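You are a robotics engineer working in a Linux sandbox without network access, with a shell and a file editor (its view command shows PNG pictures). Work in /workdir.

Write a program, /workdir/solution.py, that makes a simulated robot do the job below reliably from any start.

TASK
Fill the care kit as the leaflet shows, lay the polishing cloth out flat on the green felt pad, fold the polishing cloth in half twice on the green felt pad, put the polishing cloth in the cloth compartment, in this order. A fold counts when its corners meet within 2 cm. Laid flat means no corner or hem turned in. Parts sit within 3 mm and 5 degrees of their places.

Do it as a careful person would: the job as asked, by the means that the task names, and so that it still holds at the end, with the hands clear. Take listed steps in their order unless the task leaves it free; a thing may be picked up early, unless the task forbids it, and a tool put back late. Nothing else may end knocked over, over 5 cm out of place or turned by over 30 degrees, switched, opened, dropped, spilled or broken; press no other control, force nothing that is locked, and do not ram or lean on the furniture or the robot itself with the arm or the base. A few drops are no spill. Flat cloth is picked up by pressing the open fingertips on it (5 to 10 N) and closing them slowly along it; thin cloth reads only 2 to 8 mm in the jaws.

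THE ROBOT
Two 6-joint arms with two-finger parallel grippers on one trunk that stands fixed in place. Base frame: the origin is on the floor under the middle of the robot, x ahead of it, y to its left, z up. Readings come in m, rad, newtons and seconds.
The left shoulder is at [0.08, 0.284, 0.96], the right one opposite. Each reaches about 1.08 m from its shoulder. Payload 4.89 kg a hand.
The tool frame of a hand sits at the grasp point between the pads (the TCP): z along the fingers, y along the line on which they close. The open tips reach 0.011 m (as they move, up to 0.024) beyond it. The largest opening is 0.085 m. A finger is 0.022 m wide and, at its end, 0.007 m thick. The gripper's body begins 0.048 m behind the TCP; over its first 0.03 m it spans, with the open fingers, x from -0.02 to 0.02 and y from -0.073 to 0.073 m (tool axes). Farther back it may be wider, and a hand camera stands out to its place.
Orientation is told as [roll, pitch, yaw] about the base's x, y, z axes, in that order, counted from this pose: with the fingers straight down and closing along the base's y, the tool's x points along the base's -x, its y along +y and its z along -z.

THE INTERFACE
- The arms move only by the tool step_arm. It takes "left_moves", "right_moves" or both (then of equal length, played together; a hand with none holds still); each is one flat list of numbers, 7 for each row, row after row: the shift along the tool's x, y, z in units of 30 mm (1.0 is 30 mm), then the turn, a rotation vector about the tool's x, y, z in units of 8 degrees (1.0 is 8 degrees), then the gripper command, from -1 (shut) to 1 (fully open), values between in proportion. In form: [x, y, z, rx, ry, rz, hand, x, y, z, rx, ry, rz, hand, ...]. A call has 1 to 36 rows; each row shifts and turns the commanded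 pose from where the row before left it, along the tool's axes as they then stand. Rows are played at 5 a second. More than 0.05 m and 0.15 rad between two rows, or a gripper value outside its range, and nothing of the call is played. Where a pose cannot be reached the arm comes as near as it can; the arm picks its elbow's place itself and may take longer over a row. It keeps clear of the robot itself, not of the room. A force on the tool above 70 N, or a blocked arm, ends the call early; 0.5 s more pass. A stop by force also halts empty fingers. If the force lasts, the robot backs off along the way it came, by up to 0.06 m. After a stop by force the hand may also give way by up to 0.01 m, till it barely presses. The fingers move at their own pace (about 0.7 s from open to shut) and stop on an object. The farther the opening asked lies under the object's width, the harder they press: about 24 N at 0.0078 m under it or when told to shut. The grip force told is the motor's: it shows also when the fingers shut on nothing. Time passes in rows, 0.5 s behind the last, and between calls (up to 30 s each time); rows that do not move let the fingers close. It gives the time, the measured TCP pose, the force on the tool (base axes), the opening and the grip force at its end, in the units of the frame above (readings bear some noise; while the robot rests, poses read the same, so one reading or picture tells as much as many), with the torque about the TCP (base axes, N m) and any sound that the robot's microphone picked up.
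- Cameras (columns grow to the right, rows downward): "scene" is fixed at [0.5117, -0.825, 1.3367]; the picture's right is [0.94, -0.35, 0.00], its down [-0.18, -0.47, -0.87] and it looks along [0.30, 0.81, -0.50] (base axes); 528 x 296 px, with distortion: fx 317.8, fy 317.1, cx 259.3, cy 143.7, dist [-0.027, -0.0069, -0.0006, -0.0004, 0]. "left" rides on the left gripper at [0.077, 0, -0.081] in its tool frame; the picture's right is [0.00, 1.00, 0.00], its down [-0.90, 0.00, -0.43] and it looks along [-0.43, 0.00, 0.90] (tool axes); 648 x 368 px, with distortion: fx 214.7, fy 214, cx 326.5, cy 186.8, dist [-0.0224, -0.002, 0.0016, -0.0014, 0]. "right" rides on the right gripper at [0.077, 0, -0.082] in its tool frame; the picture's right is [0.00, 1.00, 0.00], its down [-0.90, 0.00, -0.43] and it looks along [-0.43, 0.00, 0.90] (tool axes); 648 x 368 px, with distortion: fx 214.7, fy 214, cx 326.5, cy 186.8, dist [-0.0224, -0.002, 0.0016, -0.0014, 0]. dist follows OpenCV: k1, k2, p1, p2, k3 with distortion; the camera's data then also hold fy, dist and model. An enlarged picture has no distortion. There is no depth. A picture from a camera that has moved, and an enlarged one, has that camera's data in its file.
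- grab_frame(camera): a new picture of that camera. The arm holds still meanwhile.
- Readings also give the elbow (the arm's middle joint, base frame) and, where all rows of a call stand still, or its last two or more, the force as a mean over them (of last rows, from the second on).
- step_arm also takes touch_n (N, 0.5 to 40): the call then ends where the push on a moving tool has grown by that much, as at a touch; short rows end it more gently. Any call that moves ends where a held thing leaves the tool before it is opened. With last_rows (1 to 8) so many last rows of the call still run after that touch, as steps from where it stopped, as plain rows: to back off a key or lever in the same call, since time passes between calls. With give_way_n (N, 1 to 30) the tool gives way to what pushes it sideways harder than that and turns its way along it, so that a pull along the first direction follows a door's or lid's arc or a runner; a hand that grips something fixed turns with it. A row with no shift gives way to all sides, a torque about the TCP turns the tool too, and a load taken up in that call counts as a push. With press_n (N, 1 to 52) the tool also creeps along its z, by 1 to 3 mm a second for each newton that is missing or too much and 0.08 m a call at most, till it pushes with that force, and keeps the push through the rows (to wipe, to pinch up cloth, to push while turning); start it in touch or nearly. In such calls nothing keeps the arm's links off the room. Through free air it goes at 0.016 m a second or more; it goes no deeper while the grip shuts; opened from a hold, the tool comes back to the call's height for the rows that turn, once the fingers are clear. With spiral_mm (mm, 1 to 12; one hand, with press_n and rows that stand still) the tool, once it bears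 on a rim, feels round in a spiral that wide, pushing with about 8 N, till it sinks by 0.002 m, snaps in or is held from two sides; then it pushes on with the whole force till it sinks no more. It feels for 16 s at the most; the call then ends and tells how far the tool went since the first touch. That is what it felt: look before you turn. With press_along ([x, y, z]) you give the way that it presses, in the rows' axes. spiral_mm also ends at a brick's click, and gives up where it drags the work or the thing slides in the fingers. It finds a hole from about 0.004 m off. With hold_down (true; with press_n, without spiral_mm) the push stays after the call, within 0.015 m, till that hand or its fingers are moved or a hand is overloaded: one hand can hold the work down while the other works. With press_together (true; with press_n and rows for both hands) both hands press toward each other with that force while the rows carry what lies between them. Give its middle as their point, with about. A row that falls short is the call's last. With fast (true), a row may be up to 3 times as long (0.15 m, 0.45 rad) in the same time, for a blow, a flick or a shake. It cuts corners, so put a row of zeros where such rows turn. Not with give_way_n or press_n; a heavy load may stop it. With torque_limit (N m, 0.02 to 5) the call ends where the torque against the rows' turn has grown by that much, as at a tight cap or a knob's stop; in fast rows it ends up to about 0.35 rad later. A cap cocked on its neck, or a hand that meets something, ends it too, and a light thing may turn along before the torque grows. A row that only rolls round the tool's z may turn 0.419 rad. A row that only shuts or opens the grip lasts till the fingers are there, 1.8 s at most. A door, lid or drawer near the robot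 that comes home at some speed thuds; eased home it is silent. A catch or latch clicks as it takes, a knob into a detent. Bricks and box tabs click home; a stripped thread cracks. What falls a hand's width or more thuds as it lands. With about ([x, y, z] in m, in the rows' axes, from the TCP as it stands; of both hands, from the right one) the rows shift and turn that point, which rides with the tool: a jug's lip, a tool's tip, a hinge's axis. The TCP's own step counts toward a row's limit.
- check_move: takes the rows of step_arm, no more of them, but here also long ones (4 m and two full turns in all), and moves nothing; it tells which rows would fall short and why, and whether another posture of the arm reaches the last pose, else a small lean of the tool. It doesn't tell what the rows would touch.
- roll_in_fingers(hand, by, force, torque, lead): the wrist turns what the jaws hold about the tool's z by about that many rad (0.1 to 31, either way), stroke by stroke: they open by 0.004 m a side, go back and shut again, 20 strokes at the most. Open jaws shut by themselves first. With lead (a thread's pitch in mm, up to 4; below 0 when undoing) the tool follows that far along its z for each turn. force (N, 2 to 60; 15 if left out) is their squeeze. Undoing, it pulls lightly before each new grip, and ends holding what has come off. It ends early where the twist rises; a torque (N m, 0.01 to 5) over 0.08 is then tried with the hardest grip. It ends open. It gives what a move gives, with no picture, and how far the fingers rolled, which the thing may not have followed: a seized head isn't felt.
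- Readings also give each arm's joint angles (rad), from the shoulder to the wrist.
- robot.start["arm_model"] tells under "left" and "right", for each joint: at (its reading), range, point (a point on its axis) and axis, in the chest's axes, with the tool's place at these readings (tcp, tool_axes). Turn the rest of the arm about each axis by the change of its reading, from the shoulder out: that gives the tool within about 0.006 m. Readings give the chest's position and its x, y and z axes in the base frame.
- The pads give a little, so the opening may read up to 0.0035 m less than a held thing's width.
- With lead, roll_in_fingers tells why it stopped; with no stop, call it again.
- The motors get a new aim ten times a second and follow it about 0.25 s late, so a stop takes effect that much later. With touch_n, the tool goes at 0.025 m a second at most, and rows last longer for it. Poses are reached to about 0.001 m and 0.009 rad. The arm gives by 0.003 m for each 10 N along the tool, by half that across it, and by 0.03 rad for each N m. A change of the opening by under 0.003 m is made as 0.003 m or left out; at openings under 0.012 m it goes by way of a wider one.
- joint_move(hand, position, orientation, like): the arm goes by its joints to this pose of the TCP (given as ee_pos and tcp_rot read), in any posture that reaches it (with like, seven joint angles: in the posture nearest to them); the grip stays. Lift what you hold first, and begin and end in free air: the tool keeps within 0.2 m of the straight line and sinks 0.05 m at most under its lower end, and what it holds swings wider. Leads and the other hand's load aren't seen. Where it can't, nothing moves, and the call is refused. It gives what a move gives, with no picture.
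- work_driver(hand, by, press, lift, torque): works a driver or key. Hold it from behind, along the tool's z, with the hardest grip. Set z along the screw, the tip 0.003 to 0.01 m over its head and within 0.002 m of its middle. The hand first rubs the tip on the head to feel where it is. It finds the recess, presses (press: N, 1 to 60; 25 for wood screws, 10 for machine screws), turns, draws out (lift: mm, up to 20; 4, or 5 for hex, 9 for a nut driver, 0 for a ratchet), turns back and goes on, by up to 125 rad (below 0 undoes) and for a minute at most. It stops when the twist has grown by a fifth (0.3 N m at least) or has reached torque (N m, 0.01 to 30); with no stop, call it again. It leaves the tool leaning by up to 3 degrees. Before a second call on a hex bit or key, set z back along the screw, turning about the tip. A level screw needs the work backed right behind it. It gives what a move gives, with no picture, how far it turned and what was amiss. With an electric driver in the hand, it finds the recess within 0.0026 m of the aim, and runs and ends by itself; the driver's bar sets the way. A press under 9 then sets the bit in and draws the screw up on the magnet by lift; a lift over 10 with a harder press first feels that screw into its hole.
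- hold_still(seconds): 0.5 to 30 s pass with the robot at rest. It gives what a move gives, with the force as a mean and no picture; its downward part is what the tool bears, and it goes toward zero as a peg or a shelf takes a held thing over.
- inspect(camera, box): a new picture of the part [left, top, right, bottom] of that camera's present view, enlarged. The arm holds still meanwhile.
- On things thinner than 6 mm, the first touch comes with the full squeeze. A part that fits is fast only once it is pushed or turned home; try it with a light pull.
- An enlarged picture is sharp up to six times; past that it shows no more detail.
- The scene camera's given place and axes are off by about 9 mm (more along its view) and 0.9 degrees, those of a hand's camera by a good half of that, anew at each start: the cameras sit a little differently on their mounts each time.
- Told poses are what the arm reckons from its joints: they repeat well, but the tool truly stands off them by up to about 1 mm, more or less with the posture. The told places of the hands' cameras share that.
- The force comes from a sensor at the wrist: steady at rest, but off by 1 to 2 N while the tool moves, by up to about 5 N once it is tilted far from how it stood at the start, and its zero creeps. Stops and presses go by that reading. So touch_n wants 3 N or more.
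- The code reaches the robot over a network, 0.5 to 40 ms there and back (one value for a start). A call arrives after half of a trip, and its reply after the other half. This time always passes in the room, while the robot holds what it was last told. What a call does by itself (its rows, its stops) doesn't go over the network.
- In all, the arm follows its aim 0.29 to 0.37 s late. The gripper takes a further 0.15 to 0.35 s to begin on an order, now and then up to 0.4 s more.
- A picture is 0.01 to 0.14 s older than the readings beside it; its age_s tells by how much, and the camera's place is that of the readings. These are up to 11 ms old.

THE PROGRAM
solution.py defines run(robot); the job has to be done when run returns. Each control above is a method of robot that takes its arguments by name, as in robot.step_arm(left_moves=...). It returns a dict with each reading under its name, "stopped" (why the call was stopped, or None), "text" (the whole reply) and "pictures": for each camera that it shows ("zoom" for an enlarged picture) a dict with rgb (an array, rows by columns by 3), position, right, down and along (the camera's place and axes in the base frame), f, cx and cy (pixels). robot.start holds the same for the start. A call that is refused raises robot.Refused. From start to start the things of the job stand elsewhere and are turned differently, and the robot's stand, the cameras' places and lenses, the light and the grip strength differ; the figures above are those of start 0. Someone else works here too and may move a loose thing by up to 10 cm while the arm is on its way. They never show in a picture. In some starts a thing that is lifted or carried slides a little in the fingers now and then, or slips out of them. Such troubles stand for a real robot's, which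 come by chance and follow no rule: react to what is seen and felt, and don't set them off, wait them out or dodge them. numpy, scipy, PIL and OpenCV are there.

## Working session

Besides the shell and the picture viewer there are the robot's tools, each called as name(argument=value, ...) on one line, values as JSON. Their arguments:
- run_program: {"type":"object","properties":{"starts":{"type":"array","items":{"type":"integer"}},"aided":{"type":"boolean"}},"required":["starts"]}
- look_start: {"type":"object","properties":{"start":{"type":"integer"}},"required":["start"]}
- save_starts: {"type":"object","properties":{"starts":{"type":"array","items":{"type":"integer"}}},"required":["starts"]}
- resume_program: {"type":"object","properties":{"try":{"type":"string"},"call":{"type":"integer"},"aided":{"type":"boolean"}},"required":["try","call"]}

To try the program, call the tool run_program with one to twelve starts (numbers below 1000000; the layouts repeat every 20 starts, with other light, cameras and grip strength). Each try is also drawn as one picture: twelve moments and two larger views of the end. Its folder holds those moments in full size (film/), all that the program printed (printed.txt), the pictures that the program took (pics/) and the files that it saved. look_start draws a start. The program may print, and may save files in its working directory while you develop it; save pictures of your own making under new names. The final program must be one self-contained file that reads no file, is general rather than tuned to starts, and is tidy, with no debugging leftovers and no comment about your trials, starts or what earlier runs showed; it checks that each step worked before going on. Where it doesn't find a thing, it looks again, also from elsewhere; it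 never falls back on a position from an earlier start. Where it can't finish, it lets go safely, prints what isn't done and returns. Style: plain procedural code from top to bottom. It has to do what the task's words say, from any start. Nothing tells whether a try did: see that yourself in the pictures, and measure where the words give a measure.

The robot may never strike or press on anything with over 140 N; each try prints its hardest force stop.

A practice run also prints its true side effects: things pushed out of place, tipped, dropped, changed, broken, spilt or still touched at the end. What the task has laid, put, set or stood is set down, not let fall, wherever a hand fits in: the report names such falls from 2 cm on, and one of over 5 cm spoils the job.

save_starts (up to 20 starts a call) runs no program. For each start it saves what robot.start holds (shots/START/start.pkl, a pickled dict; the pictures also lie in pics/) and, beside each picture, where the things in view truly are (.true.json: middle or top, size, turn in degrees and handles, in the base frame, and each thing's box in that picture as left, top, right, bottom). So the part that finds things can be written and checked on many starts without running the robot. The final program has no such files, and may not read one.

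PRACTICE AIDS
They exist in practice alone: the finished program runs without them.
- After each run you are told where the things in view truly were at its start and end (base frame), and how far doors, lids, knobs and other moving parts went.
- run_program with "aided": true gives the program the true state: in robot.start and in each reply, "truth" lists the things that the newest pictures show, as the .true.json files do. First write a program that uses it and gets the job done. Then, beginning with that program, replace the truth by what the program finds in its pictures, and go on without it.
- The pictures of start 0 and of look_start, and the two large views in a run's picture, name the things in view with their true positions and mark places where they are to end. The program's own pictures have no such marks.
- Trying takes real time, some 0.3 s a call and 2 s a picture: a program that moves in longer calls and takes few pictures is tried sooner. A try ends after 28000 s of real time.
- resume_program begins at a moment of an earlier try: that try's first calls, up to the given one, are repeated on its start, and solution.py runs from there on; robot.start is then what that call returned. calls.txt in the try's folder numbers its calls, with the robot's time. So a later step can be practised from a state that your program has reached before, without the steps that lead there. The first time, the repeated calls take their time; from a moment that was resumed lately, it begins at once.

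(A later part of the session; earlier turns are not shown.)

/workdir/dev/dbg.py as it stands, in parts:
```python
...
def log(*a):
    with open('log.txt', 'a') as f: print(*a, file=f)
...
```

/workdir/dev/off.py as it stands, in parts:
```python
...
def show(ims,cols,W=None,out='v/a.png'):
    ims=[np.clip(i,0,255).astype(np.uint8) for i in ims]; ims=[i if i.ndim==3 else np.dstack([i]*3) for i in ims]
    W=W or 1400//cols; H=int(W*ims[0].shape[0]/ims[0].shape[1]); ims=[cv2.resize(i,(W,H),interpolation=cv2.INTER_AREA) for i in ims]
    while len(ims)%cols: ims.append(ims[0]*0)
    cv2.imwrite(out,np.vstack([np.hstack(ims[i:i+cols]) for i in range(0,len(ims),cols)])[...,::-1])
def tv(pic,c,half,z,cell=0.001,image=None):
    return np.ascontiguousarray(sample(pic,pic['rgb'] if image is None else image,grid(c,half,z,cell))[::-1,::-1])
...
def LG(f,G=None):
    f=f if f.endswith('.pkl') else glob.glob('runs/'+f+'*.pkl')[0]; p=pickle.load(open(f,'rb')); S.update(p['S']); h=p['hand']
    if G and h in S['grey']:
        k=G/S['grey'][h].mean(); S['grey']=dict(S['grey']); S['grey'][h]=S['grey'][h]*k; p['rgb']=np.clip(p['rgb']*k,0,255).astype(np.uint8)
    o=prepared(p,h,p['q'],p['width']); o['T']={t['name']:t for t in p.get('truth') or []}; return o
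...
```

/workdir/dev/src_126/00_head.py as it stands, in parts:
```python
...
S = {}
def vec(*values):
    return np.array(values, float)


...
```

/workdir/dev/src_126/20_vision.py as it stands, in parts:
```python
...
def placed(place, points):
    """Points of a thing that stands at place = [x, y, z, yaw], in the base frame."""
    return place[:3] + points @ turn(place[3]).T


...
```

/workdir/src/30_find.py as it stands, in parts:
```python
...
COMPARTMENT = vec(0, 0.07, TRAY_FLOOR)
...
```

run_program(starts=[431,432,433,434,435,436,437,438,439,440,441,442], aided=true)

```text
start 431: the program ran to its end; ended at 554 s after 299 calls; force stops 0; side effects: none; picture: runs/127_start431/film.png
truly, at the start (base frame, m): cork block middle [0.687, -0.068, 0.755], turned -80.0 degrees; wax tin middle [0.674, -0.245, 0.756], turned -44.0 degrees; wax brush middle [0.73, -0.421, 0.77], turned -133.0 degrees; oil bottle middle [0.691, -0.147, 0.786], turned -55.0 degrees; yellow wax stick middle [0.627, -0.153, 0.771], turned -46.0 degrees; red wax stick middle [0.636, -0.349, 0.771], turned -123.0 degrees; black wax stick middle [0.728, -0.326, 0.771], turned -25.0 degrees; polishing cloth middle [0.772, 0.597, 0.755], its own corners [[0.661, 0.58, 0.741], [0.707, 0.512, 0.748], [0.853, 0.634, 0.741], [0.731, 0.681, 0.741]], 33% lying open; green felt pad top [0.795, 0.215, 0.743], turned -90.0 degrees; cloth compartment top [0.862, -0.1, 0.746], turned -90.0 degrees; care kit tray middle [0.862, -0.17, 0.757], turned -90.0 degrees
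truly, at the end (base frame, m): cork block middle [0.833, -0.239, 0.761], turned -90.0 degrees; wax tin middle [0.919, -0.241, 0.762], turned 143.0 degrees; wax brush middle [0.922, -0.305, 0.776], turned 19.0 degrees; oil bottle middle [0.866, -0.306, 0.792], turned -56.0 degrees; yellow wax stick middle [0.786, -0.284, 0.777], turned -49.0 degrees; red wax stick middle [0.785, -0.321, 0.777], turned -123.0 degrees; black wax stick middle [0.819, -0.303, 0.777], turned -25.0 degrees; polishing cloth middle [0.868, -0.098, 0.749], its own corners [[0.794, -0.027, 0.747], [0.799, -0.03, 0.749], [0.806, -0.027, 0.747], [0.797, -0.032, 0.747]], 27% lying open; green felt pad top [0.795, 0.215, 0.743], turned -90.0 degrees; cloth compartment top [0.862, -0.1, 0.746], turned -90.0 degrees; care kit tray middle [0.862, -0.17, 0.757], turned -90.0 degrees
The job is done.
! DROP wax tin wall [-0.109, -0.072, 0.075]
! stand_up wax tin True
! ok wax tin 83
! DROP wax brush wall [-0.018, -0.181, 0.097]
! stand_up wax brush True
! ok wax brush 76
! DROP yellow wax stick wall [-0.117, -0.08, 0.109]
! ok yellow wax stick 45
= kit 333 probes 1311111 worst 2
= end True [[-5, 3, -2], [-9, -5, 0], [5, -1, -1], 'max', 12]
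554 785

start 432: the program ran to its end; ended at 714 s after 378 calls; force stops 0; side effects: none; picture: runs/127_start432/film.png
truly, at the start (base frame, m): cork block middle [0.693, -0.183, 0.755], turned -90.0 degrees; wax tin middle [0.608, -0.107, 0.756], turned 171.0 degrees; wax brush middle [0.687, -0.263, 0.77], turned -115.0 degrees; oil bottle middle [0.705, -0.106, 0.786], turned -70.0 degrees; yellow wax stick middle [0.617, -0.214, 0.771], turned -132.0 degrees; red wax stick middle [0.688, -0.433, 0.771], turned 63.0 degrees; black wax stick middle [0.63, -0.259, 0.771], turned 6.0 degrees; polishing cloth middle [0.754, 0.422, 0.755], its own corners [[0.666, 0.444, 0.741], [0.669, 0.364, 0.75], [0.848, 0.44, 0.741], [0.768, 0.529, 0.741]], 28% lying open; green felt pad top [0.795, 0.115, 0.743], turned -90.0 degrees; cloth compartment top [0.862, -0.2, 0.746], turned -90.0 degrees; care kit tray middle [0.862, -0.27, 0.757], turned -90.0 degrees
truly, at the end (base frame, m): cork block middle [0.833, -0.336, 0.761], turned -90.0 degrees; wax tin middle [0.92, -0.338, 0.762], turned -88.0 degrees; wax brush middle [0.922, -0.403, 0.776], turned -140.0 degrees; oil bottle middle [0.865, -0.402, 0.792], turned -74.0 degrees; yellow wax stick middle [0.785, -0.38, 0.777], turned -106.0 degrees; red wax stick middle [0.785, -0.418, 0.777], turned 63.0 degrees; black wax stick middle [0.819, -0.399, 0.777], turned 6.0 degrees; polishing cloth middle [0.87, -0.195, 0.749], its own corners [[0.796, -0.124, 0.747], [0.799, -0.129, 0.75], [0.808, -0.122, 0.747], [0.799, -0.125, 0.747]], 27% lying open; green felt pad top [0.795, 0.115, 0.743], turned -90.0 degrees; cloth compartment top [0.862, -0.198, 0.746], turned -90.0 degrees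; care kit tray middle [0.862, -0.268, 0.757], turned -90.0 degrees
The job is done.
! DROP wax tin wall [-0.107, 0.054, 0.075]
! stand_up wax tin True
! ok wax tin 89
! DROP cork block over [-0.086, -0.006, 0.074]
! fetch True
! ok cork block 115
! fetch True
! DROP wax brush wall [-0.102, 0.138, 0.096]
! stand_up wax brush True
! ok wax brush 168
= kit 499 probes 1111131 worst 2
= end True [[-3, 5, -3], [-9, -3, 0], [6, 3, -2], 'max', 12]
714 910

start 433: the program ran to its end; ended at 755 s after 436 calls; force stops 0; side effects: none; picture: runs/127_start433/film.png
truly, at the start (base frame, m): cork block middle [0.644, -0.224, 0.755], turned -180.0 degrees; wax tin middle [0.677, -0.13, 0.756], turned -87.0 degrees; wax brush middle [0.691, -0.362, 0.77], turned -79.0 degrees; oil bottle middle [0.619, -0.343, 0.786], turned 49.0 degrees; yellow wax stick middle [0.722, -0.232, 0.771], turned -28.0 degrees; red wax stick middle [0.699, -0.518, 0.771], turned -107.0 degrees; black wax stick middle [0.669, -0.432, 0.771], turned -18.0 degrees; polishing cloth middle [0.833, 0.373, 0.757], its own corners [[0.734, 0.395, 0.741], [0.748, 0.313, 0.749], [0.925, 0.394, 0.743], [0.815, 0.469, 0.741]], 28% lying open; green felt pad top [0.795, 0.115, 0.743], turned -90.0 degrees; cloth compartment top [0.862, -0.2, 0.746], turned -90.0 degrees; care kit tray middle [0.862, -0.27, 0.757], turned -90.0 degrees
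truly, at the end (base frame, m): cork block middle [0.832, -0.337, 0.761], turned -91.0 degrees; wax tin middle [0.919, -0.338, 0.762], turned -88.0 degrees; wax brush middle [0.8, -0.387, 0.792], turned -77.0 degrees; oil bottle middle [0.619, -0.343, 0.786], turned 49.0 degrees; yellow wax stick middle [0.679, -0.036, 0.752], turned 86.0 degrees; red wax stick middle [0.699, -0.518, 0.771], turned -107.0 degrees; black wax stick middle [0.669, -0.432, 0.771], turned -18.0 degrees; polishing cloth middle [0.866, -0.199, 0.749], its own corners [[0.781, -0.131, 0.747], [0.802, -0.129, 0.751], [0.798, -0.152, 0.747], [0.788, -0.131, 0.747]], 28% lying open; green felt pad top [0.795, 0.115, 0.743], turned -90.0 degrees; cloth compartment top [0.862, -0.199, 0.746], turned -90.0 degrees; care kit tray middle [0.862, -0.269, 0.757], turned -90.0 degrees
The job is done.
! DROP cork block over [-0.092, -0.03, 0.075]
! fetch True
! ok cork block 102
! DROP wax brush over [-0.06, -0.113, 0.097]
! fetch True
! fetch True
! fetch True
! fetch True
! fetch True
! fetch False
! fetch True
! STUCK wax brush
= kit 533 probes 11 worst 386
= end True [[-21, -2, -4], [-10, 21, 0], [2, -12, -2], 'max', 27]
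755 1027

start 434: the program ran to its end; ended at 659 s after 399 calls; force stops 0; side effects: none; picture: runs/127_start434/film.png
truly, at the start (base frame, m): cork block middle [0.66, -0.125, 0.755], turned 68.0 degrees; wax tin middle [0.701, -0.293, 0.756], turned 47.0 degrees; wax brush middle [0.713, -0.377, 0.77], turned -84.0 degrees; oil bottle middle [0.769, -0.482, 0.786], turned -110.0 degrees; yellow wax stick middle [0.635, -0.289, 0.771], turned 92.0 degrees; red wax stick middle [0.773, -0.532, 0.771], turned 103.0 degrees; black wax stick middle [0.706, -0.501, 0.771], turned 132.0 degrees; polishing cloth middle [0.752, 0.403, 0.755], its own corners [[0.633, 0.423, 0.743], [0.657, 0.356, 0.751], [0.837, 0.411, 0.741], [0.787, 0.506, 0.745]], 30% lying open; green felt pad top [0.795, 0.115, 0.743], turned -90.0 degrees; cloth compartment top [0.862, -0.2, 0.746], turned -90.0 degrees; care kit tray middle [0.862, -0.27, 0.757], turned -90.0 degrees
truly, at the end (base frame, m): cork block middle [0.831, -0.336, 0.761], turned 90.0 degrees; wax tin middle [0.919, -0.338, 0.761], turned 133.0 degrees; wax brush middle [0.92, -0.402, 0.776], turned -79.0 degrees; oil bottle middle [0.865, -0.402, 0.792], turned -96.0 degrees; yellow wax stick middle [0.785, -0.38, 0.777], turned 90.0 degrees; red wax stick middle [0.784, -0.419, 0.777], turned 100.0 degrees; black wax stick middle [0.818, -0.399, 0.777], turned -146.0 degrees; polishing cloth middle [0.867, -0.196, 0.749], its own corners [[0.792, -0.125, 0.749], [0.794, -0.128, 0.751], [0.803, -0.127, 0.747], [0.796, -0.127, 0.748]], 27% lying open; green felt pad top [0.795, 0.115, 0.743], turned -90.0 degrees; cloth compartment top [0.862, -0.198, 0.746], turned -90.0 degrees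; care kit tray middle [0.862, -0.268, 0.757], turned -90.0 degrees
The job is done.
! DROP wax tin wall [-0.124, -0.03, 0.075]
! ok wax tin 58
! #71 t=103.1 carry/move_load r q=[0.8119, -0.3  w=0.0084 stopped in row 9 (right hand): the held thing left the tool;
! fetch True
! DROP wax brush over [-0.098, -0.114, 0.096]
! fetch False
! fetch True
! ok wax brush 110
! DROP black wax stick wall [-0.097, -0.179, 0.109]
! stand_up black wax stick True
! ok black wax stick 70
= kit 455 probes 3311111 worst 2
= end True [[-2, 3, -2], [-7, 0, 1], [6, 0, -2], 'max', 11]
659 959

start 435: the program ran to its end; ended at 800 s after 468 calls; force stops 0; side effects: none; picture: runs/127_start435/film.png
truly, at the start (base frame, m): cork block middle [0.685, -0.12, 0.755], turned -87.0 degrees; wax tin middle [0.633, -0.262, 0.756], turned -30.0 degrees; wax brush middle [0.681, -0.558, 0.77], turned 113.0 degrees; oil bottle middle [0.696, -0.446, 0.786], turned 168.0 degrees; yellow wax stick middle [0.628, -0.41, 0.771], turned -110.0 degrees; red wax stick middle [0.714, -0.305, 0.771], turned 64.0 degrees; black wax stick middle [0.717, -0.364, 0.771], turned -68.0 degrees; polishing cloth middle [0.865, 0.424, 0.757], its own corners [[0.784, 0.492, 0.742], [0.759, 0.416, 0.75], [0.956, 0.38, 0.741], [0.958, 0.495, 0.741]], 29% lying open; green felt pad top [0.795, 0.115, 0.743], turned -90.0 degrees; cloth compartment top [0.862, -0.2, 0.746], turned -90.0 degrees; care kit tray middle [0.862, -0.27, 0.757], turned -90.0 degrees; leaflet middle [1.104, -0.239, 0.873], turned -88.0 degrees
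truly, at the end (base frame, m): cork block middle [0.832, -0.338, 0.761], turned -90.0 degrees; wax tin middle [0.92, -0.34, 0.762], turned -170.0 degrees; wax brush middle [0.922, -0.403, 0.776], turned 113.0 degrees; oil bottle middle [0.859, -0.405, 0.791], turned 11.0 degrees; yellow wax stick middle [0.786, -0.381, 0.777], turned -125.0 degrees; red wax stick middle [0.785, -0.421, 0.777], turned -169.0 degrees; black wax stick middle [0.82, -0.401, 0.777], turned -68.0 degrees; polishing cloth middle [0.866, -0.197, 0.749], its own corners [[0.791, -0.128, 0.747], [0.793, -0.132, 0.751], [0.804, -0.125, 0.747], [0.793, -0.131, 0.747]], 27% lying open; green felt pad top [0.795, 0.115, 0.743], turned -90.0 degrees; cloth compartment top [0.862, -0.199, 0.746], turned -90.0 degrees; care kit tray middle [0.862, -0.269, 0.757], turned -90.0 degrees
The job is done.
! DROP wax tin wall [-0.116, -0.022, 0.075]
! fetch False
! fetch True
! stand_up wax tin True
! ok wax tin 207
! DROP oil bottle wall [-0.115, -0.165, 0.097]
! stand_up oil bottle True
! ok oil bottle 72
! fetch True
! stand_up red wax stick True
! DROP yellow wax stick over [-0.089, -0.114, 0.128]
! fetch True
! stand_up yellow wax stick True
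! ok yellow wax stick 115
= kit 589 probes 1312111 worst 7
= end True [[-2, 4, -4], [-11, -6, 0], [6, 2, -2], 'max', 14]
800 1034

start 436: the program ran to its end; ended at 523 s after 329 calls; force stops 0; side effects: kit brush on the floor; picture: runs/127_start436/film.png
truly, at the start (base frame, m): cork block middle [0.695, -0.23, 0.755], turned -97.0 degrees; wax tin middle [0.709, -0.096, 0.756], turned -87.0 degrees; wax brush middle [0.7, -0.333, 0.77], turned 81.0 degrees; oil bottle middle [0.651, -0.428, 0.786], turned 133.0 degrees; yellow wax stick middle [0.61, -0.147, 0.771], turned -110.0 degrees; red wax stick middle [0.636, -0.313, 0.771], turned 164.0 degrees; black wax stick middle [0.688, -0.171, 0.771], turned 1.0 degrees; polishing cloth middle [0.785, 0.488, 0.756], its own corners [[0.712, 0.532, 0.748], [0.69, 0.456, 0.749], [0.881, 0.455, 0.741], [0.826, 0.576, 0.744]], 31% lying open; green felt pad top [0.795, 0.115, 0.743], turned -90.0 degrees; cloth compartment top [0.862, -0.2, 0.746], turned -90.0 degrees; care kit tray middle [0.862, -0.27, 0.757], turned -90.0 degrees
truly, at the end (base frame, m): cork block middle [0.832, -0.337, 0.761], turned -90.0 degrees; wax tin middle [0.92, -0.338, 0.762], turned -86.0 degrees; oil bottle middle [0.651, -0.428, 0.786], turned 133.0 degrees; yellow wax stick middle [0.61, -0.147, 0.771], turned -110.0 degrees; red wax stick middle [0.636, -0.313, 0.771], turned 164.0 degrees; black wax stick middle [0.724, -0.19, 0.749], turned 92.0 degrees; polishing cloth middle [0.865, -0.195, 0.749], its own corners [[0.791, -0.125, 0.747], [0.794, -0.128, 0.75], [0.805, -0.123, 0.747], [0.792, -0.126, 0.747]], 26% lying open; green felt pad top [0.795, 0.115, 0.743], turned -90.0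 degrees; cloth compartment top [0.863, -0.198, 0.746], turned -90.0 degrees; care kit tray middle [0.862, -0.268, 0.757], turned -90.0 degrees
The job is done.
! DROP cork block wall [-0.106, 0.007, 0.075]
! fetch True
! #109 t=162.3 find_and_pack/pick_part r q=[0.6  w=0.0709 stopped in row 5 (right hand): the force on the tool changed
! ok cork block 139
! DROP wax brush wall [-0.116, -0.077, 0.097]
! fetch False
! fetch False
! fetch False
! fetch False
! fetch False
! fetch False
! fetch False
! STUCK wax brush
= kit 319 probes 11 worst 1627
= end True [[-3, 3, -3], [-13, -3, 0], [6, 2, -2], 'max', 14]
523 824

start 437: the program ran to its end; ended at 718 s after 413 calls; force stops 0; side effects: none; picture: runs/127_start437/film.png
truly, at the start (base frame, m): cork block middle [0.655, -0.197, 0.755], turned -14.0 degrees; wax tin middle [0.714, -0.103, 0.756], turned -92.0 degrees; wax brush middle [0.707, -0.319, 0.77], turned -62.0 degrees; oil bottle middle [0.804, -0.503, 0.786], turned -67.0 degrees; yellow wax stick middle [0.721, -0.475, 0.771], turned 27.0 degrees; red wax stick middle [0.723, -0.231, 0.771], turned 25.0 degrees; black wax stick middle [0.733, -0.437, 0.771], turned 5.0 degrees; polishing cloth middle [0.811, 0.411, 0.756], its own corners [[0.724, 0.419, 0.741], [0.728, 0.344, 0.75], [0.901, 0.428, 0.741], [0.826, 0.523, 0.741]], 31% lying open; green felt pad top [0.795, 0.115, 0.743], turned -90.0 degrees; cloth compartment top [0.862, -0.2, 0.746], turned -90.0 degrees
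truly, at the end (base frame, m): cork block middle [0.833, -0.337, 0.761], turned -90.0 degrees; wax tin middle [0.92, -0.34, 0.761], turned 97.0 degrees; wax brush middle [0.922, -0.405, 0.776], turned -62.0 degrees; oil bottle middle [0.866, -0.403, 0.792], turned -57.0 degrees; yellow wax stick middle [0.786, -0.382, 0.777], turned 1.0 degrees; red wax stick middle [0.785, -0.419, 0.777], turned 24.0 degrees; black wax stick middle [0.818, -0.401, 0.777], turned -12.0 degrees; polishing cloth middle [0.872, -0.202, 0.75], its own corners [[0.795, -0.134, 0.747], [0.795, -0.144, 0.75], [0.836, -0.112, 0.747], [0.799, -0.136, 0.747]], 28% lying open; green felt pad top [0.795, 0.115, 0.743], turned -90.0 degrees; cloth compartment top [0.864, -0.199, 0.746], turned -91.0 degrees; care kit tray middle [0.863, -0.269, 0.757], turned -91.0 degrees
The job is done.
! DROP wax tin over [0.01, -0.015, 0.075]
! fetch True
! ok wax tin 154
! DROP oil bottle wall [-0.032, -0.192, 0.096]
! ok oil bottle 51
! DROP black wax stick over [-0.065, -0.142, 0.127]
! fetch True
! stand_up black wax stick True
! ok black wax stick 128
= kit 444 probes 15111111 worst 2
! #333 t=549.5 pinch_middles/pinch l q=[0.9249,  w=0.0015 stopped in row 3 (left hand): the held thing left the tool; 
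! #333 t=549.5 pinch_middles/pinch r q=[0.6725,  w=0.0019 stopped in row 3 (left hand): the held thing left the tool; 
= pinch False [0.0296, 0.03]
= end True [[0, 10, -3], [-37, -24, 0], [22, 15, -2], 'max', 52]
718 999

start 438: the program ran to its end; ended at 579 s after 313 calls; force stops 0; side effects: none; picture: runs/127_start438/film.png
truly, at the start (base frame, m): cork block middle [0.702, -0.262, 0.755], turned -163.0 degrees; wax tin middle [0.687, -0.129, 0.756], turned 29.0 degrees; wax brush middle [0.638, -0.414, 0.77], turned -61.0 degrees; oil bottle middle [0.71, -0.354, 0.786], turned -90.0 degrees; yellow wax stick middle [0.76, -0.484, 0.771], turned -54.0 degrees; red wax stick middle [0.637, -0.269, 0.771], turned 52.0 degrees; black wax stick middle [0.757, -0.537, 0.771], turned 143.0 degrees; polishing cloth middle [0.854, 0.445, 0.755], its own corners [[0.746, 0.435, 0.741], [0.779, 0.367, 0.75], [0.933, 0.49, 0.741], [0.857, 0.543, 0.741]], 28% lying open; green felt pad top [0.795, 0.115, 0.743], turned -90.0 degrees; cloth compartment top [0.862, -0.2, 0.746], turned -90.0 degrees; care kit tray middle [0.862, -0.27, 0.757], turned -90.0 degrees
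truly, at the end (base frame, m): cork block middle [0.833, -0.336, 0.761], turned -90.0 degrees; wax tin middle [0.921, -0.337, 0.761], turned 153.0 degrees; wax brush middle [0.922, -0.402, 0.776], turned 124.0 degrees; oil bottle middle [0.865, -0.403, 0.792], turned -90.0 degrees; yellow wax stick middle [0.786, -0.38, 0.777], turned -54.0 degrees; red wax stick middle [0.786, -0.418, 0.777], turned -126.0 degrees; black wax stick middle [0.819, -0.398, 0.777], turned 143.0 degrees; polishing cloth middle [0.867, -0.193, 0.749], its own corners [[0.789, -0.128, 0.747], [0.792, -0.132, 0.752], [0.808, -0.116, 0.747], [0.795, -0.128, 0.747]], 27% lying open; green felt pad top [0.795, 0.115, 0.743], turned -90.0 degrees; cloth compartment top [0.862, -0.197, 0.746], turned -90.0 degrees; care kit tray middle [0.862, -0.267, 0.757], turned -90.0 degrees
The job is done.
! DROP wax tin wall [-0.113, 0.086, 0.075]
! ok wax tin 60
! DROP wax brush wall [-0.122, -0.142, 0.097]
! stand_up wax brush True
! ok wax brush 78
! DROP red wax stick wall [-0.103, -0.123, 0.109]
! stand_up red wax stick True
! ok red wax stick 76
= kit 352 probes 3511111 worst 2
= end True [[-3, 4, -5], [-13, -12, 0], [11, 8, -2], 'max', 23]
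579 811

start 439: the program ran to its end; ended at 609 s after 355 calls; force stops 0; side effects: none; picture: runs/127_start439/film.png
truly, at the start (base frame, m): cork block middle [0.748, -0.152, 0.755], turned -114.0 degrees; wax tin middle [0.676, -0.061, 0.756], turned -94.0 degrees; wax brush middle [0.672, -0.253, 0.77], turned 28.0 degrees; oil bottle middle [0.756, -0.291, 0.786], turned 53.0 degrees; yellow wax stick middle [0.814, -0.483, 0.771], turned 130.0 degrees; red wax stick middle [0.735, -0.043, 0.771], turned 24.0 degrees; black wax stick middle [0.811, -0.436, 0.771], turned -11.0 degrees; polishing cloth middle [0.932, 0.45, 0.757], its own corners [[0.825, 0.445, 0.742], [0.858, 0.377, 0.748], [1.022, 0.483, 0.741], [0.915, 0.553, 0.741]], 28% lying open; green felt pad top [0.845, 0.165, 0.743], turned -90.0 degrees; cloth compartment top [0.912, -0.15, 0.746], turned -90.0 degrees
truly, at the end (base frame, m): cork block middle [0.786, -0.204, 0.775], turned -95.0 degrees; wax tin middle [0.971, -0.291, 0.762], turned -86.0 degrees; wax brush middle [0.672, -0.253, 0.77], turned 28.0 degrees; oil bottle middle [0.756, -0.291, 0.786], turned 53.0 degrees; yellow wax stick middle [0.814, -0.483, 0.771], turned 130.0 degrees; red wax stick middle [0.754, -0.077, 0.749], turned 18.0 degrees; black wax stick middle [0.811, -0.436, 0.771], turned -11.0 degrees; polishing cloth middle [0.918, -0.143, 0.749], its own corners [[0.848, -0.069, 0.748], [0.849, -0.072, 0.754], [0.856, -0.073, 0.747], [0.85, -0.074, 0.748]], 26% lying open; green felt pad top [0.845, 0.165, 0.743], turned -90.0 degrees; cloth compartment top [0.912, -0.15, 0.746], turned -90.0 degrees; care kit tray middle [0.912, -0.22, 0.757], turned -90.0 degrees
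The job is done.
! DROP wax tin wall [-0.116, 0.065, 0.075]
! fetch True
! #113 t=175.0 find_and_pack/pick_part r q=[0.7  w=0.0764 stopped in row 5 (right hand): the force on the tool changed
! ok wax tin 180
! DROP cork block wall [-0.107, 0.007, 0.076]
! fetch True
! fetch True
! STUCK cork block
= kit 392 probes 1 worst 343
= end True [[-1, 3, -6], [-6, -1, 1], [4, -3, -4], 'max', 10]
609 964

start 440: the program ran to its end; ended at 603 s after 335 calls; force stops 0; side effects: none; picture: runs/127_start440/film.png
truly, at the start (base frame, m): cork block middle [0.742, -0.123, 0.755], turned 178.0 degrees; wax tin middle [0.687, -0.008, 0.756], turned -85.0 degrees; wax brush middle [0.757, -0.22, 0.77], turned -63.0 degrees; oil bottle middle [0.757, -0.307, 0.786], turned -105.0 degrees; yellow wax stick middle [0.7, -0.277, 0.771], turned -88.0 degrees; red wax stick middle [0.686, -0.15, 0.771], turned 168.0 degrees; black wax stick middle [0.776, -0.425, 0.771], turned 149.0 degrees; polishing cloth middle [0.948, 0.533, 0.757], its own corners [[0.846, 0.575, 0.741], [0.845, 0.498, 0.75], [1.034, 0.529, 0.741], [0.968, 0.628, 0.742]], 30% lying open; green felt pad top [0.845, 0.215, 0.743], turned -90.0 degrees; cloth compartment top [0.912, -0.1, 0.746], turned -90.0 degrees; care kit tray middle [0.912, -0.17, 0.757], turned -90.0 degrees
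truly, at the end (base frame, m): cork block middle [0.882, -0.236, 0.761], turned 90.0 degrees; wax tin middle [0.97, -0.238, 0.762], turned 102.0 degrees; wax brush middle [0.971, -0.303, 0.776], turned 57.0 degrees; oil bottle middle [0.916, -0.302, 0.792], turned -99.0 degrees; yellow wax stick middle [0.837, -0.28, 0.777], turned -89.0 degrees; red wax stick middle [0.836, -0.317, 0.777], turned 168.0 degrees; black wax stick middle [0.867, -0.299, 0.777], turned 150.0 degrees; polishing cloth middle [0.917, -0.095, 0.749], its own corners [[0.845, -0.02, 0.748], [0.843, -0.034, 0.754], [0.857, -0.02, 0.747], [0.849, -0.024, 0.747]], 27% lying open; green felt pad top [0.845, 0.215, 0.743], turned -90.0 degrees; cloth compartment top [0.912, -0.097, 0.746], turned -90.0 degrees; care kit tray middle [0.912, -0.167, 0.757], turned -90.0 degrees
The job is done.
! DROP wax tin wall [-0.102, 0.062, 0.074]
! stand_up wax tin True
! ok wax tin 83
! DROP wax brush over [-0.06, -0.088, 0.097]
! fetch False
! fetch True
! stand_up wax brush True
! ok wax brush 150
! DROP oil bottle wall [-0.126, -0.138, 0.096]
! ok oil bottle 50
= kit 396 probes 1111111 worst 2
= end True [[2, 14, -6], [-8, -4, 0], [9, 5, -4], 'max', 21]
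603 818

start 441: the program ran to its end; ended at 680 s after 377 calls; force stops 0; side effects: none; picture: runs/127_start441/film.png
truly, at the start (base frame, m): cork block middle [0.743, -0.076, 0.755], turned -88.0 degrees; wax tin middle [0.747, -0.001, 0.756], turned 93.0 degrees; wax brush middle [0.668, -0.162, 0.77], turned -174.0 degrees; oil bottle middle [0.734, -0.317, 0.786], turned 154.0 degrees; yellow wax stick middle [0.839, -0.391, 0.771], turned 150.0 degrees; red wax stick middle [0.675, -0.275, 0.771], turned -86.0 degrees; black wax stick middle [0.673, -0.094, 0.771], turned -63.0 degrees; polishing cloth middle [0.89, 0.503, 0.758], its own corners [[0.814, 0.563, 0.756], [0.79, 0.495, 0.749], [0.984, 0.458, 0.741], [0.955, 0.592, 0.741]], 27% lying open; green felt pad top [0.845, 0.215, 0.743], turned -90.0 degrees; cloth compartment top [0.912, -0.1, 0.746], turned -90.0 degrees
truly, at the end (base frame, m): cork block middle [0.881, -0.234, 0.761], turned -90.0 degrees; wax tin middle [0.968, -0.235, 0.762], turned 75.0 degrees; wax brush middle [0.97, -0.301, 0.776], turned 148.0 degrees; oil bottle middle [0.915, -0.301, 0.792], turned 153.0 degrees; yellow wax stick middle [0.834, -0.278, 0.777], turned 150.0 degrees; red wax stick middle [0.833, -0.316, 0.777], turned -80.0 degrees; black wax stick middle [0.867, -0.297, 0.777], turned -63.0 degrees; polishing cloth middle [0.915, -0.102, 0.749], its own corners [[0.834, -0.04, 0.747], [0.839, -0.04, 0.749], [0.846, -0.038, 0.747], [0.836, -0.043, 0.747]], 26% lying open; green felt pad top [0.845, 0.215, 0.743], turned -90.0 degrees; cloth compartment top [0.911, -0.095, 0.746], turned -90.0 degrees; care kit tray middle [0.91, -0.165, 0.757], turned -90.0 degrees
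The job is done.
! DROP wax tin wall [-0.107, 0.107, 0.075]
! fetch False
! stand_up wax tin True
! fetch False
! fetch True
! stand_up wax tin True
! ok wax tin 223
! DROP wax brush wall [-0.105, -0.057, 0.098]
! #190 t=322.2 carry/move_load r q=[0.7445, -0.  w=0.0088 stopped in row 14 (right hand): the held thing left the tool
! stand_up wax brush False
! ok wax brush 79
! DROP red wax stick wall [-0.113, -0.14, 0.109]
! ok red wax stick 44
= kit 469 probes 1111111 worst 1
= end True [[-5, 0, -2], [-10, -5, 0], [4, 0, -1], 'max', 12]
680 939

start 442: the program ran to its end; ended at 742 s after 420 calls; force stops 0; side effects: none; picture: runs/127_start442/film.png
truly, at the start (base frame, m): cork block middle [0.752, -0.131, 0.755], turned -90.0 degrees; wax tin middle [0.757, -0.05, 0.756], turned -58.0 degrees; wax brush middle [0.75, -0.31, 0.77], turned 153.0 degrees; oil bottle middle [0.671, -0.068, 0.786], turned -131.0 degrees; yellow wax stick middle [0.691, -0.425, 0.771], turned 44.0 degrees; red wax stick middle [0.731, -0.386, 0.771], turned -48.0 degrees; black wax stick middle [0.677, -0.156, 0.771], turned 173.0 degrees; polishing cloth middle [0.911, 0.526, 0.759], its own corners [[0.82, 0.546, 0.746], [0.835, 0.468, 0.756], [0.999, 0.542, 0.741], [0.944, 0.636, 0.741]], 26% lying open; green felt pad top [0.845, 0.165, 0.743], turned -90.0 degrees; cloth compartment top [0.912, -0.15, 0.746], turned -90.0 degrees; care kit tray middle [0.912, -0.22, 0.757], turned -90.0 degrees
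truly, at the end (base frame, m): cork block middle [0.881, -0.288, 0.761], turned -90.0 degrees; wax tin middle [0.971, -0.289, 0.762], turned -87.0 degrees; wax brush middle [0.971, -0.354, 0.776], turned 152.0 degrees; oil bottle middle [0.909, -0.353, 0.791], turned -52.0 degrees; yellow wax stick middle [0.836, -0.332, 0.777], turned 44.0 degrees; red wax stick middle [0.835, -0.371, 0.777], turned -48.0 degrees; black wax stick middle [0.869, -0.35, 0.777], turned 106.0 degrees; polishing cloth middle [0.913, -0.148, 0.749], its own corners [[0.836, -0.083, 0.747], [0.837, -0.085, 0.754], [0.847, -0.077, 0.747], [0.84, -0.083, 0.747]], 26% lying open; green felt pad top [0.845, 0.165, 0.743], turned -90.0 degrees; cloth compartment top [0.912, -0.149, 0.746], turned -90.0 degrees; care kit tray middle [0.912, -0.219, 0.757], turned -90.0 degrees
The job is done.
! DROP wax tin wall [-0.116, 0.083, 0.074]
! fetch False
! fetch True
! ok wax tin 205
! DROP oil bottle wall [-0.109, -0.004, 0.095]
! stand_up oil bottle True
! ok oil bottle 76
! DROP black wax stick over [-0.09, -0.085, 0.129]
! fetch True
! stand_up black wax stick True
! ok black wax stick 124
= kit 523 probes 3312111 worst 7
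= end True [[-1, 2, -7], [-7, -6, 0], [7, 4, -4], 'max', 15]
742 1043
```

```bash
cd /workdir; for s in 431 432 433 434 435 436 437 438 439 440 441 442; do echo == $s; grep '^   = ' runs/127_start$s/log.txt | grep -v 'kit\|hem' | cut -c5-170; done; cat dev/nose.py
```

```text
== 431
 flat True draws 1 strokes 4 ((0.753, 0.98), [291, 292, 293, 293, 414, 414])
 pinch True [0.0019, 0.0019]
 strip True [0.269, 0.15] 0.98 (0.756, [[0, 6, 0], [-4, 2, 6], [-291, -6, -14], 'max', 7])
 packet True [0.149, 0.151] 0.967 (0.755, [[1, 2, 1], [1, 1, 0], [-1, 0, 2], 'max', 3])
 slid 0.012 [[1, 3, 1], [4, -1, -1], [-2, 0, 2], 'max', 5]
 crease 0.022 0.0036
 end True [[-5, 3, -2], [-9, -5, 0], [5, -1, -1], 'max', 12]
== 432
 flat True draws 1 strokes 3 ((0.752, 0.99), [290, 293, 295, 295, 413, 417])
 pinch True [0.0022, 0.0022]
 strip True [0.273, 0.151] 0.979 (0.756, [[-2, 9, 0], [-6, 1, 6], [-293, -5, -12], 'max', 9])
 packet True [0.151, 0.149] 0.968 (0.761, [[-1, 7, 0], [4, 1, -1], [0, 4, 2], 'max', 8])
 slid 0.016 [[-2, 7, 0], [8, -1, -2], [-2, 4, 2], 'max', 11]
 crease 0.006999999999999999 0.0032
 end True [[-3, 5, -3], [-9, -3, 0], [6, 3, -2], 'max', 12]
== 433
 flat True draws 1 strokes 4 ((0.751, 0.99), [291, 294, 295, 296, 415, 416])
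 pinch True [0.0021, 0.0021]
 strip True [0.27, 0.164] 0.929 (0.758, [[18, 2, 0], [2, 38, 22], [-287, -8, -19], 'max', 44])
 packet True [0.15, 0.163] 0.942 (0.769, [[19, 3, 0], [-10, 35, 2], [6, -18, 4], 'max', 40])
 slid 0.016 [[21, 1, 0], [3, 26, 1], [3, -16, 4], 'max', 31]
 crease 0.006999999999999999 0.0032
 end True [[-21, -2, -4], [-10, 21, 0], [2, -12, -2], 'max', 27]
== 434
 flat True draws 1 strokes 3 ((0.753, 0.99), [289, 293, 294, 294, 411, 417])
 pinch True [0.002, 0.002]
 strip True [0.272, 0.15] 0.977 (0.758, [[0, 4, 0], [-2, 8, 6], [-292, -15, -16], 'max', 10])
 packet True [0.15, 0.149] 0.97 (0.756, [[-1, 3, 0], [0, 4, -2], [0, -4, 4], 'max', 9])
 slid 0.01 [[-2, 3, 0], [4, 1, -1], [-2, -2, 4], 'max', 6]
 crease 0.007 0.0029
 end True [[-2, 3, -2], [-7, 0, 1], [6, 0, -2], 'max', 11]
== 435
 flat True draws 1 strokes 3 ((0.752, 0.99), [290, 291, 294, 296, 412, 417])
 pinch True [0.0022, 0.0022]
 strip True [0.275, 0.151] 0.98 (0.757, [[2, 5, 1], [-4, 4, 9], [-294, -6, -11], 'max', 11])
 packet True [0.149, 0.15] 0.966 (0.755, [[0, 5, 0], [5, 1, -1], [-4, 2, 2], 'max', 9])
 slid 0.012 [[0, 4, 0], [6, -2, -1], [-4, 3, 2], 'max', 10]
 crease 0.007 0.0029
 end True [[-2, 4, -4], [-11, -6, 0], [6, 2, -2], 'max', 14]
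== 436
 flat True draws 1 strokes 3 ((0.759, 0.97), [287, 288, 294, 294, 408, 415])
 pinch True [0.002, 0.002]
 strip True [0.271, 0.152] 0.972 (0.756, [[-2, 9, 3], [-4, 1, 5], [-291, -6, -18], 'max', 10])
 packet True [0.149, 0.152] 0.961 (0.756, [[-2, 7, 0], [2, 1, -1], [-3, 2, 4], 'max', 8])
 slid 0.013 [[-1, 7, 0], [5, -2, -1], [-4, 4, 4], 'max', 12]
 crease 0.007 0.0026
 end True [[-3, 3, -3], [-13, -3, 0], [6, 2, -2], 'max', 14]
== 437
 flat True draws 1 strokes 3 ((0.753, 0.99), [289, 293, 293, 295, 413, 415])
 pinch False [0.0296, 0.03]
 flat True draws 1 strokes 7 ((0.752, 1.0), [291, 292, 293, 295, 413, 415])
 pinch True [0.0019, 0.0019]
 strip True [0.272, 0.152] 0.968 (0.757, [[-5, 12, 5], [-9, 5, 4], [-291, 8, -16], 'max', 14])
 packet True [0.152, 0.152] 0.944 (0.762, [[-3, 11, 1], [10, 0, -1], [-8, 4, 3], 'max', 18])
 slid 0.011 [[0, 10, 1], [9, -3, 0], [-6, 6, 2], 'max', 16]
 crease 0.007 0.0037
 end True [[0, 10, -3], [-37, -24, 0], [22, 15, -2], 'max', 52]
== 438
 flat True draws 1 strokes 3 ((0.752, 0.99), [290, 293, 295, 295, 413, 417])
 pinch True [0.0019, 0.0019]
 strip True [0.27, 0.151] 0.975 (0.752, [[1, 3, 1], [-5, -4, 7], [-293, 0, -13], 'max', 9])
 packet True [0.147, 0.15] 0.976 (0.756, [[1, 3, 1], [5, -5, -1], [-2, 1, 3], 'max', 8])
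 slid 0.008 [[1, 2, 1], [7, -5, -1], [-1, 2, 3], 'max', 9]
 slid 0.016 [[1, 2, 1], [7, -5, -1], [-2, 2, 3], 'max', 9]
 crease 0.006999999999999999 0.0037
 end True [[-3, 4, -5], [-13, -12, 0], [11, 8, -2], 'max', 23]
== 439
 flat True draws 1 strokes 3 ((0.754, 0.98), [289, 290, 294, 296, 411, 415])
 pinch True [0.0021, 0.0021]
 strip True [0.27, 0.15] 0.974 (0.755, [[0, 2, 2], [-1, 3, 4], [-290, -8, -20], 'max', 5])
 packet True [0.149, 0.15] 0.963 (0.756, [[-1, 2, 1], [-1, 3, -2], [-2, 0, 4], 'max', 5])
 slid 0.01 [[-1, 2, 1], [4, -1, -2], [-4, 2, 4], 'max', 8]
 crease 0.007 0.0027
 end True [[-1, 3, -6], [-6, -1, 1], [4, -3, -4], 'max', 10]
== 440
 flat True draws 1 strokes 3 ((0.758, 0.98), [287, 288, 295, 296, 411, 414])
 pinch True [0.0019, 0.0019]
 strip True [0.27, 0.152] 0.944 (0.769, [[-5, 11, 1], [-5, 2, 6], [-294, 10, -12], 'max', 12])
 packet True [0.153, 0.155] 0.943 (0.762, [[-4, 14, 1], [5, -2, 0], [-8, 2, 2], 'max', 16])
 slid 0.011 [[-5, 14, 1], [7, -2, 0], [-4, 2, 2], 'max', 15]
 crease 0.007 0.0043
 end True [[2, 14, -6], [-8, -4, 0], [9, 5, -4], 'max', 21]
== 441
 flat True draws 1 strokes 3 ((0.752, 0.98), [289, 294, 294, 296, 414, 415])
 pinch True [0.002, 0.002]
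 strip True [0.271, 0.152] 0.97 (0.756, [[-5, 8, 5], [-7, -1, 5], [-291, 12, -16], 'max', 11])
 packet True [0.147, 0.155] 0.965 (0.764, [[-4, 8, 1], [11, -9, -1], [2, 6, 2], 'max', 16])
 slid 0.014 [[-3, 9, 1], [10, -11, 0], [0, 4, 2], 'max', 16]
 crease 0.007 0.0032
 end True [[-5, 0, -2], [-10, -5, 0], [4, 0, -1], 'max', 12]
== 442
 flat True draws 1 strokes 3 ((0.753, 0.98), [289, 292, 294, 294, 413, 415])
 pinch True [0.0021, 0.0021]
 strip True [0.27, 0.151] 0.977 (0.754, [[-4, 3, 7], [-5, -2, 6], [-292, -4, -18], 'max', 9])
 packet True [0.148, 0.15] 0.971 (0.756, [[-4, 3, 1], [2, -2, -1], [-3, 2, 2], 'max', 8])
 slid 0.01 [[-3, 2, 1], [3, -3, 0], [-3, 2, 2], 'max', 7]
 crease 0.007 0.0044
 end True [[-1, 2, -7], [-7, -6, 0], [7, 4, -4], 'max', 15]
import sys,glob,re,numpy as np
rows=[]
for g in sys.argv[1:]:
  for d in sorted(glob.glob(f'runs/{g}_start*')):
    try: L=open(d+'/log.txt').read().split('\n')
    except Exception: continue
    kp=[i for i,l in enumerate(L) if l.startswith('   = packet')]; ks=[i for i,l in enumerate(L) if l.startswith('   = strip')]
    if not kp or not ks: continue
    cor=lambda k: np.array(eval(re.search(r'\[\[.*\]\]',[l for l in L[:k] if l.startswith('   corners')][-1]).group(0)))
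    s,p=cor(ks[-1]),cor(kp[0]); al=s[0]+s[3]-s[1]-s[2]; al/=np.linalg.norm(al)
    nose=[round(((p[i]-s[j])@al+0.147)*1000) for i,j in ((1,0),(2,3))]; far=[round((p[i]-s[i])@al*1000) for i in (0,3)]
    v=lambda l:[int(x) for x in re.findall(r'-?\d+',l[l.find('[['):])]
    sl=[l for l in L if l.startswith('   = slid')]; e=[l for l in L if l.startswith('   = end')]; cr=[l for l in L if l.startswith('   = crease')]
    try: P=v(L[kp[0]]); rows.append((sum(nose)/2,d[5:].replace('_start',':'),'nose',nose,'far',far,'top',re.search(r'\((0\.\d+)',L[kp[0]]).group(1),'near,flap',(P[3],P[6]),'slid',sl and (v(sl[0])[3],v(sl[0])[6]),cr and cr[-1].split()[-1],'end',e and v(e[0])[-1]))
    except Exception as x: pass
for r in sorted(rows): print(*r[1:])
```

```bash
cd /workdir && cat > dev/tab.py <<'E'
import sys,glob,re
for g in sys.argv[1:]:
  for d in sorted(glob.glob(f'runs/{g}_start*')):
    try: L=open(d+'/log.txt').read().split('\n')
    except Exception: continue
    def last(t,k=-1):
        x=[l for l in L if l.startswith('   = '+t)]; return x[k] if x else None
    v=lambda l:[int(x) for x in re.findall(r'-?\d+',l[l.find('[['):])] if l and '[[' in l else None
    e=v(last('end'))
    if not e: continue
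    s,p,sl=v(last('strip')),v(last('packet')),v(last('slid')); f=lambda a:a and '%3d %3d |%3d %3d |%3d %3d'%(a[0],a[1],a[3],a[4],a[6],a[7])
    cr=last('crease').split(); tp=lambda t:re.search(r'\((0\.\d+)',last(t)).group(1)[2:]
    print(d[5:].replace('_start',':'),'pin',last('pinch').split('[')[1][4:6],'strip',tp('strip'),'%3d %3d'%(s[1],s[4]),'pk',tp('packet'),'slid',f(sl),'bite %2d'%round(float(cr[-2])*1000),cr[-1][4:],'end',f(e),'=',e[-1])
E
python3 dev/tab.py 123 124 126 127
```

```text
Traceback (most recent call last):
  File "/workdir/dev/tab.py", line 13, in <module>
    print(d[5:].replace('_start',':'),'pin',last('pinch').split('[')[1][4:6],'strip',tp('strip'),'%3d %3d'%(s[1],s[4]),'pk',tp('packet'),'slid',f(sl),'bite %2d'%round(float(cr[-2])*1000),cr[-1][4:],'end',f(e),'=',e[-1])
                                                                                                                                                                       ~~~~~^^^^^^^^
ValueError: could not convert string to float: 'True'
```

```bash
cd /workdir && sed -i "s/'bite %2d'%round(float(cr\[-2\])\*1000)/'bite %2d'%round(float(cr[-2].replace('True','0.007'))*1000)/" dev/tab.py && python3 dev/tab.py 123 124 126 127
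```

```text
123:365 pin 2, strip 755   7  -2 pk 758 slid  -1   6 |  5  -3 | -3   4 bite  7 32 end  -3   4 | -8  -3 |  6  -2 = 11
123:369 pin 21 strip 753   3   0 pk 756 slid  -1   3 |  3  -2 | -2   2 bite  7 28 end  -3   3 | -8  -5 |  6   1 = 11
123:370 pin 2, strip 757   5   5 pk 756 slid   0   5 |  4   0 | -3   2 bite  7 27 end  -5   1 |-11  -6 |  5  -2 = 13
123:372 pin 19 strip 757   5   6 pk 755 slid   2   3 |  4  -1 | -2   2 bite  7 32 end  -6   1 | -7  -4 |  4  -2 = 11
123:379 pin 2, strip 752   4  -1 pk 755 slid  -2   4 |  5  -2 | -2   0 bite  7 41 end  -2   4 | -9  -4 |  8   5 = 16
123:382 pin 19 strip 758   5  11 pk 758 slid  -1   5 |  6   2 |  0  -2 bite  7 32 end  -3   8 | -9  -2 |  6   1 = 13
123:385 pin 2, strip 758   6  10 pk 756 slid   2   5 |  7   1 | -2   1 bite  7 33 end  -3   4 | -8  -1 |  4  -2 = 11
123:389 pin 2, strip 753   5  -1 pk 756 slid  -1   4 |  4  -2 | -2   2 bite  7 29 end  -4   2 |-12  -7 |  7   4 = 16
123:392 pin 19 strip 753   4  -1 pk 755 slid   1   3 |  6  -2 | -2   4 bite  7 29 end  -4   3 | -9  -8 |  6   2 = 14
123:397 pin 2, strip 757   5   3 pk 755 slid   1   5 |  6  -2 | -4   2 bite  7 26 end  -3   4 |-13  -6 |  7   1 = 15
123:401 pin 19 strip 759   1   0 pk 756 slid   3   1 |  5   2 | -2  -4 bite  7 25 end  -4   6 | -8  -4 |  8   2 = 14
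123:402 pin 2, strip 756   4  -5 pk 755 slid  -2   4 |  6  -6 |  0   0 bite  7 26 end  -1   4 | -8  -4 |  6   2 = 13
124:403 pin 21 strip 755   5  -4 pk 756 slid  -2   3 |  4  -4 | -1  -2 bite  7 44 end  -2   3 | -8  -5 |  7   2 = 12
124:404 pin 19 strip 756   5   2 pk 755 slid   1   4 |  4  -1 | -4   0 bite  7 32 end  -5   2 | -9  -4 |  6   0 = 13
124:406 pin 19 strip 755   5  -2 pk 756 slid   0   5 |  6  -3 |  0   2 bite  7 28 end  -3   3 | -9  -7 |  7   5 = 15
124:407 pin 2, strip 755   9  -3 pk 759 slid  -1   8 | 10  -5 | -2   2 bite  7 44 end  -2   6 | -9  -5 |  8   4 = 15
124:408 pin 2, strip 756   2  -1 pk 754 slid  -1   2 |  3  -2 | -2   1 bite  7 27 end  -3   0 | -9  -7 |  6   2 = 13
124:410 pin 2, strip 758   4   5 pk 756 slid   1   4 |  5  -2 | -2   2 bite  7 32 end  -2   5 | -8  -6 |  7   4 = 14
124:411 pin 2, strip 756   5   1 pk 756 slid  -1   4 |  2  -3 | -4   0 bite  7 31 end  -2   4 | -8  -6 |  6   0 = 11
124:413 pin 22 strip 754   3   0 pk 759 slid  -1   3 | -2  -1 | 18   3 bite  7 58 end  -2   1 |-14   4 |-12  -8 = 21
124:416 pin 2, strip 756   4   1 pk 755 slid  -1   4 |  8  -5 | -2   2 bite  7 36 end  -2   4 | -9  -5 |  8   4 = 15
124:418 pin 2, strip 757   3   4 pk 755 slid   1   3 |  7  -2 |  0   2 bite  7 33 end  -4   4 | -6  -3 |  5   0 = 10
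126:419 pin 22 strip 752   4  -2 pk 756 slid  -2   4 |  6  -5 | -1   2 bite  7 43 end  -2   5 |-10  -9 |  6   5 = 16
126:422 pin 2, strip 757  10   3 pk 758 slid  -3   7 |  5   0 | -4   2 bite  7 28 end  -1   8 | -7  -4 |  8   4 = 15
126:423 pin 2, strip 758   5   9 pk 755 slid  -1   4 |  7   0 | -1   0 bite  7 28 end  -1   7 | -8  -2 |  8   2 = 14
126:424 pin 19 strip 758   5   9 pk 756 slid   1   4 |  5   0 | -1   1 bite  7 31 end  -2   5 | -7  -1 |  6   2 = 11
126:425 pin 2, strip 757   9   3 pk 757 slid  -1   6 |  4   3 | -4   4 bite  7 28 end  -2   5 | -8  -1 |  8   2 = 13
126:426 pin 2, strip 757   3   4 pk 756 slid   1   3 |  3  -1 | -3   5 bite  7 32 end  -3   3 | -9  -6 |  7   4 = 14
126:427 pin 21 strip 755   7   1 pk 755 slid  -1   6 |  4  -1 | -2   2 bite  7 28 end  -2   3 | -9  -5 |  8   3 = 14
126:428 pin 2, strip 755   1  -2 pk 756 slid  -1   1 |  7  -5 |  1  -2 bite  7 28 end  -4   2 |-10  -8 |  7   4 = 16
126:429 pin 2, strip 756   6   3 pk 755 slid   0   5 |  5   0 | -2   4 bite  7 32 end  -5   3 | -7  -5 |  7   4 = 14
126:430 pin 21 strip 754   5   0 pk 755 slid  -1   6 |  3  -2 | -2   1 bite  7 32 end  -2   5 |-11  -8 |  8   4 = 17
127:431 pin 19 strip 756   6   2 pk 755 slid   1   3 |  4  -1 | -2   0 bite 22 36 end  -5   3 | -9  -5 |  5  -1 = 12
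127:432 pin 22 strip 756   9   1 pk 761 slid  -2   7 |  8  -1 | -2   4 bite  7 32 end  -3   5 | -9  -3 |  6   3 = 12
127:433 pin 21 strip 758   2  38 pk 769 slid  21   1 |  3  26 |  3 -16 bite  7 32 end -21  -2 |-10  21 |  2 -12 = 27
127:434 pin 2, strip 758   4   8 pk 756 slid  -2   3 |  4   1 | -2  -2 bite  7 29 end  -2   3 | -7   0 |  6   0 = 11
127:435 pin 22 strip 757   5   4 pk 755 slid   0   4 |  6  -2 | -4   3 bite  7 29 end  -2   4 |-11  -6 |  6   2 = 14
127:436 pin 2, strip 756   9   1 pk 756 slid  -1   7 |  5  -2 | -4   4 bite  7 26 end  -3   3 |-13  -3 |  6   2 = 14
127:437 pin 19 strip 757  12   5 pk 762 slid   0  10 |  9  -3 | -6   6 bite  7 37 end   0  10 |-37 -24 | 22  15 = 52
127:438 pin 19 strip 752   3  -4 pk 756 slid   1   2 |  7  -5 | -2   2 bite  7 37 end  -3   4 |-13 -12 | 11   8 = 23
127:439 pin 21 strip 755   2   3 pk 756 slid  -1   2 |  4  -1 | -4   2 bite  7 27 end  -1   3 | -6  -1 |  4  -3 = 10
127:440 pin 19 strip 769  11   2 pk 762 slid  -5  14 |  7  -2 | -4   2 bite  7 43 end   2  14 | -8  -4 |  9   5 = 21
127:441 pin 2, strip 756   8  -1 pk 764 slid  -3   9 | 10 -11 |  0   4 bite  7 32 end  -5   0 |-10  -5 |  4   0 = 12
127:442 pin 21 strip 754   3  -2 pk 756 slid  -3   2 |  3  -3 | -3   2 bite  7 44 end  -1   2 | -7  -6 |  7   4 = 15
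```

```bash
cd /workdir && for s in 437 438 440 431; do ls runs/127_start$s/*.pkl | tail -7 | xargs -n1 basename | tr '\n' ' '; echo; done; python3 - <<'E'
exec(open('dev/off.py').read())
ims=[]
for s in (437,438,440,435):
    fs=sorted(glob.glob(f'runs/127_start{s}/*.pkl'))
    ld=[f for f in fs if 'look_down' in f]; oh=[f for f in fs if 'overhang' in f]
    p=LG(ld[-4]); ims.append(tv(p,vec(S['pad'][0]-0.05,0.13,0),0.17,0.746))
    p=LG(ld[-3]); ims.append(tv(p,vec(S['pad'][0]-0.0,0.13,0),0.11,0.748,0.0005))
    p=LG(oh[-1]); ims.append(tv(p,vec(S['edge']+0.04,0.13,0),0.1,0.745,0.0005))
    p=LG(ld[-1]); ims.append(tv(p,placed(S['tray'],COMPARTMENT),0.11,0.75,0.0005))
show(ims,4,380)
E
```

```text
080_look_down.pkl 081_far_hem.pkl 082_look_down.pkl 083_look_down.pkl 084__ironed.pkl 085_overhang_at.pkl 086_look_down.pkl 
056_look_down.pkl 057_look_down.pkl 058__ironed.pkl 059_overhang_at.pkl 060__ironed.pkl 061_overhang_at.pkl 062_look_down.pkl 
075_look_down.pkl 076_far_hem.pkl 077_look_down.pkl 078_look_down.pkl 079__ironed.pkl 080_overhang_at.pkl 081_look_down.pkl 
054_look_down.pkl 055_far_hem.pkl 056_look_down.pkl 057_look_down.pkl 058__ironed.pkl 059_overhang_at.pkl 060_look_down.pkl 
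```

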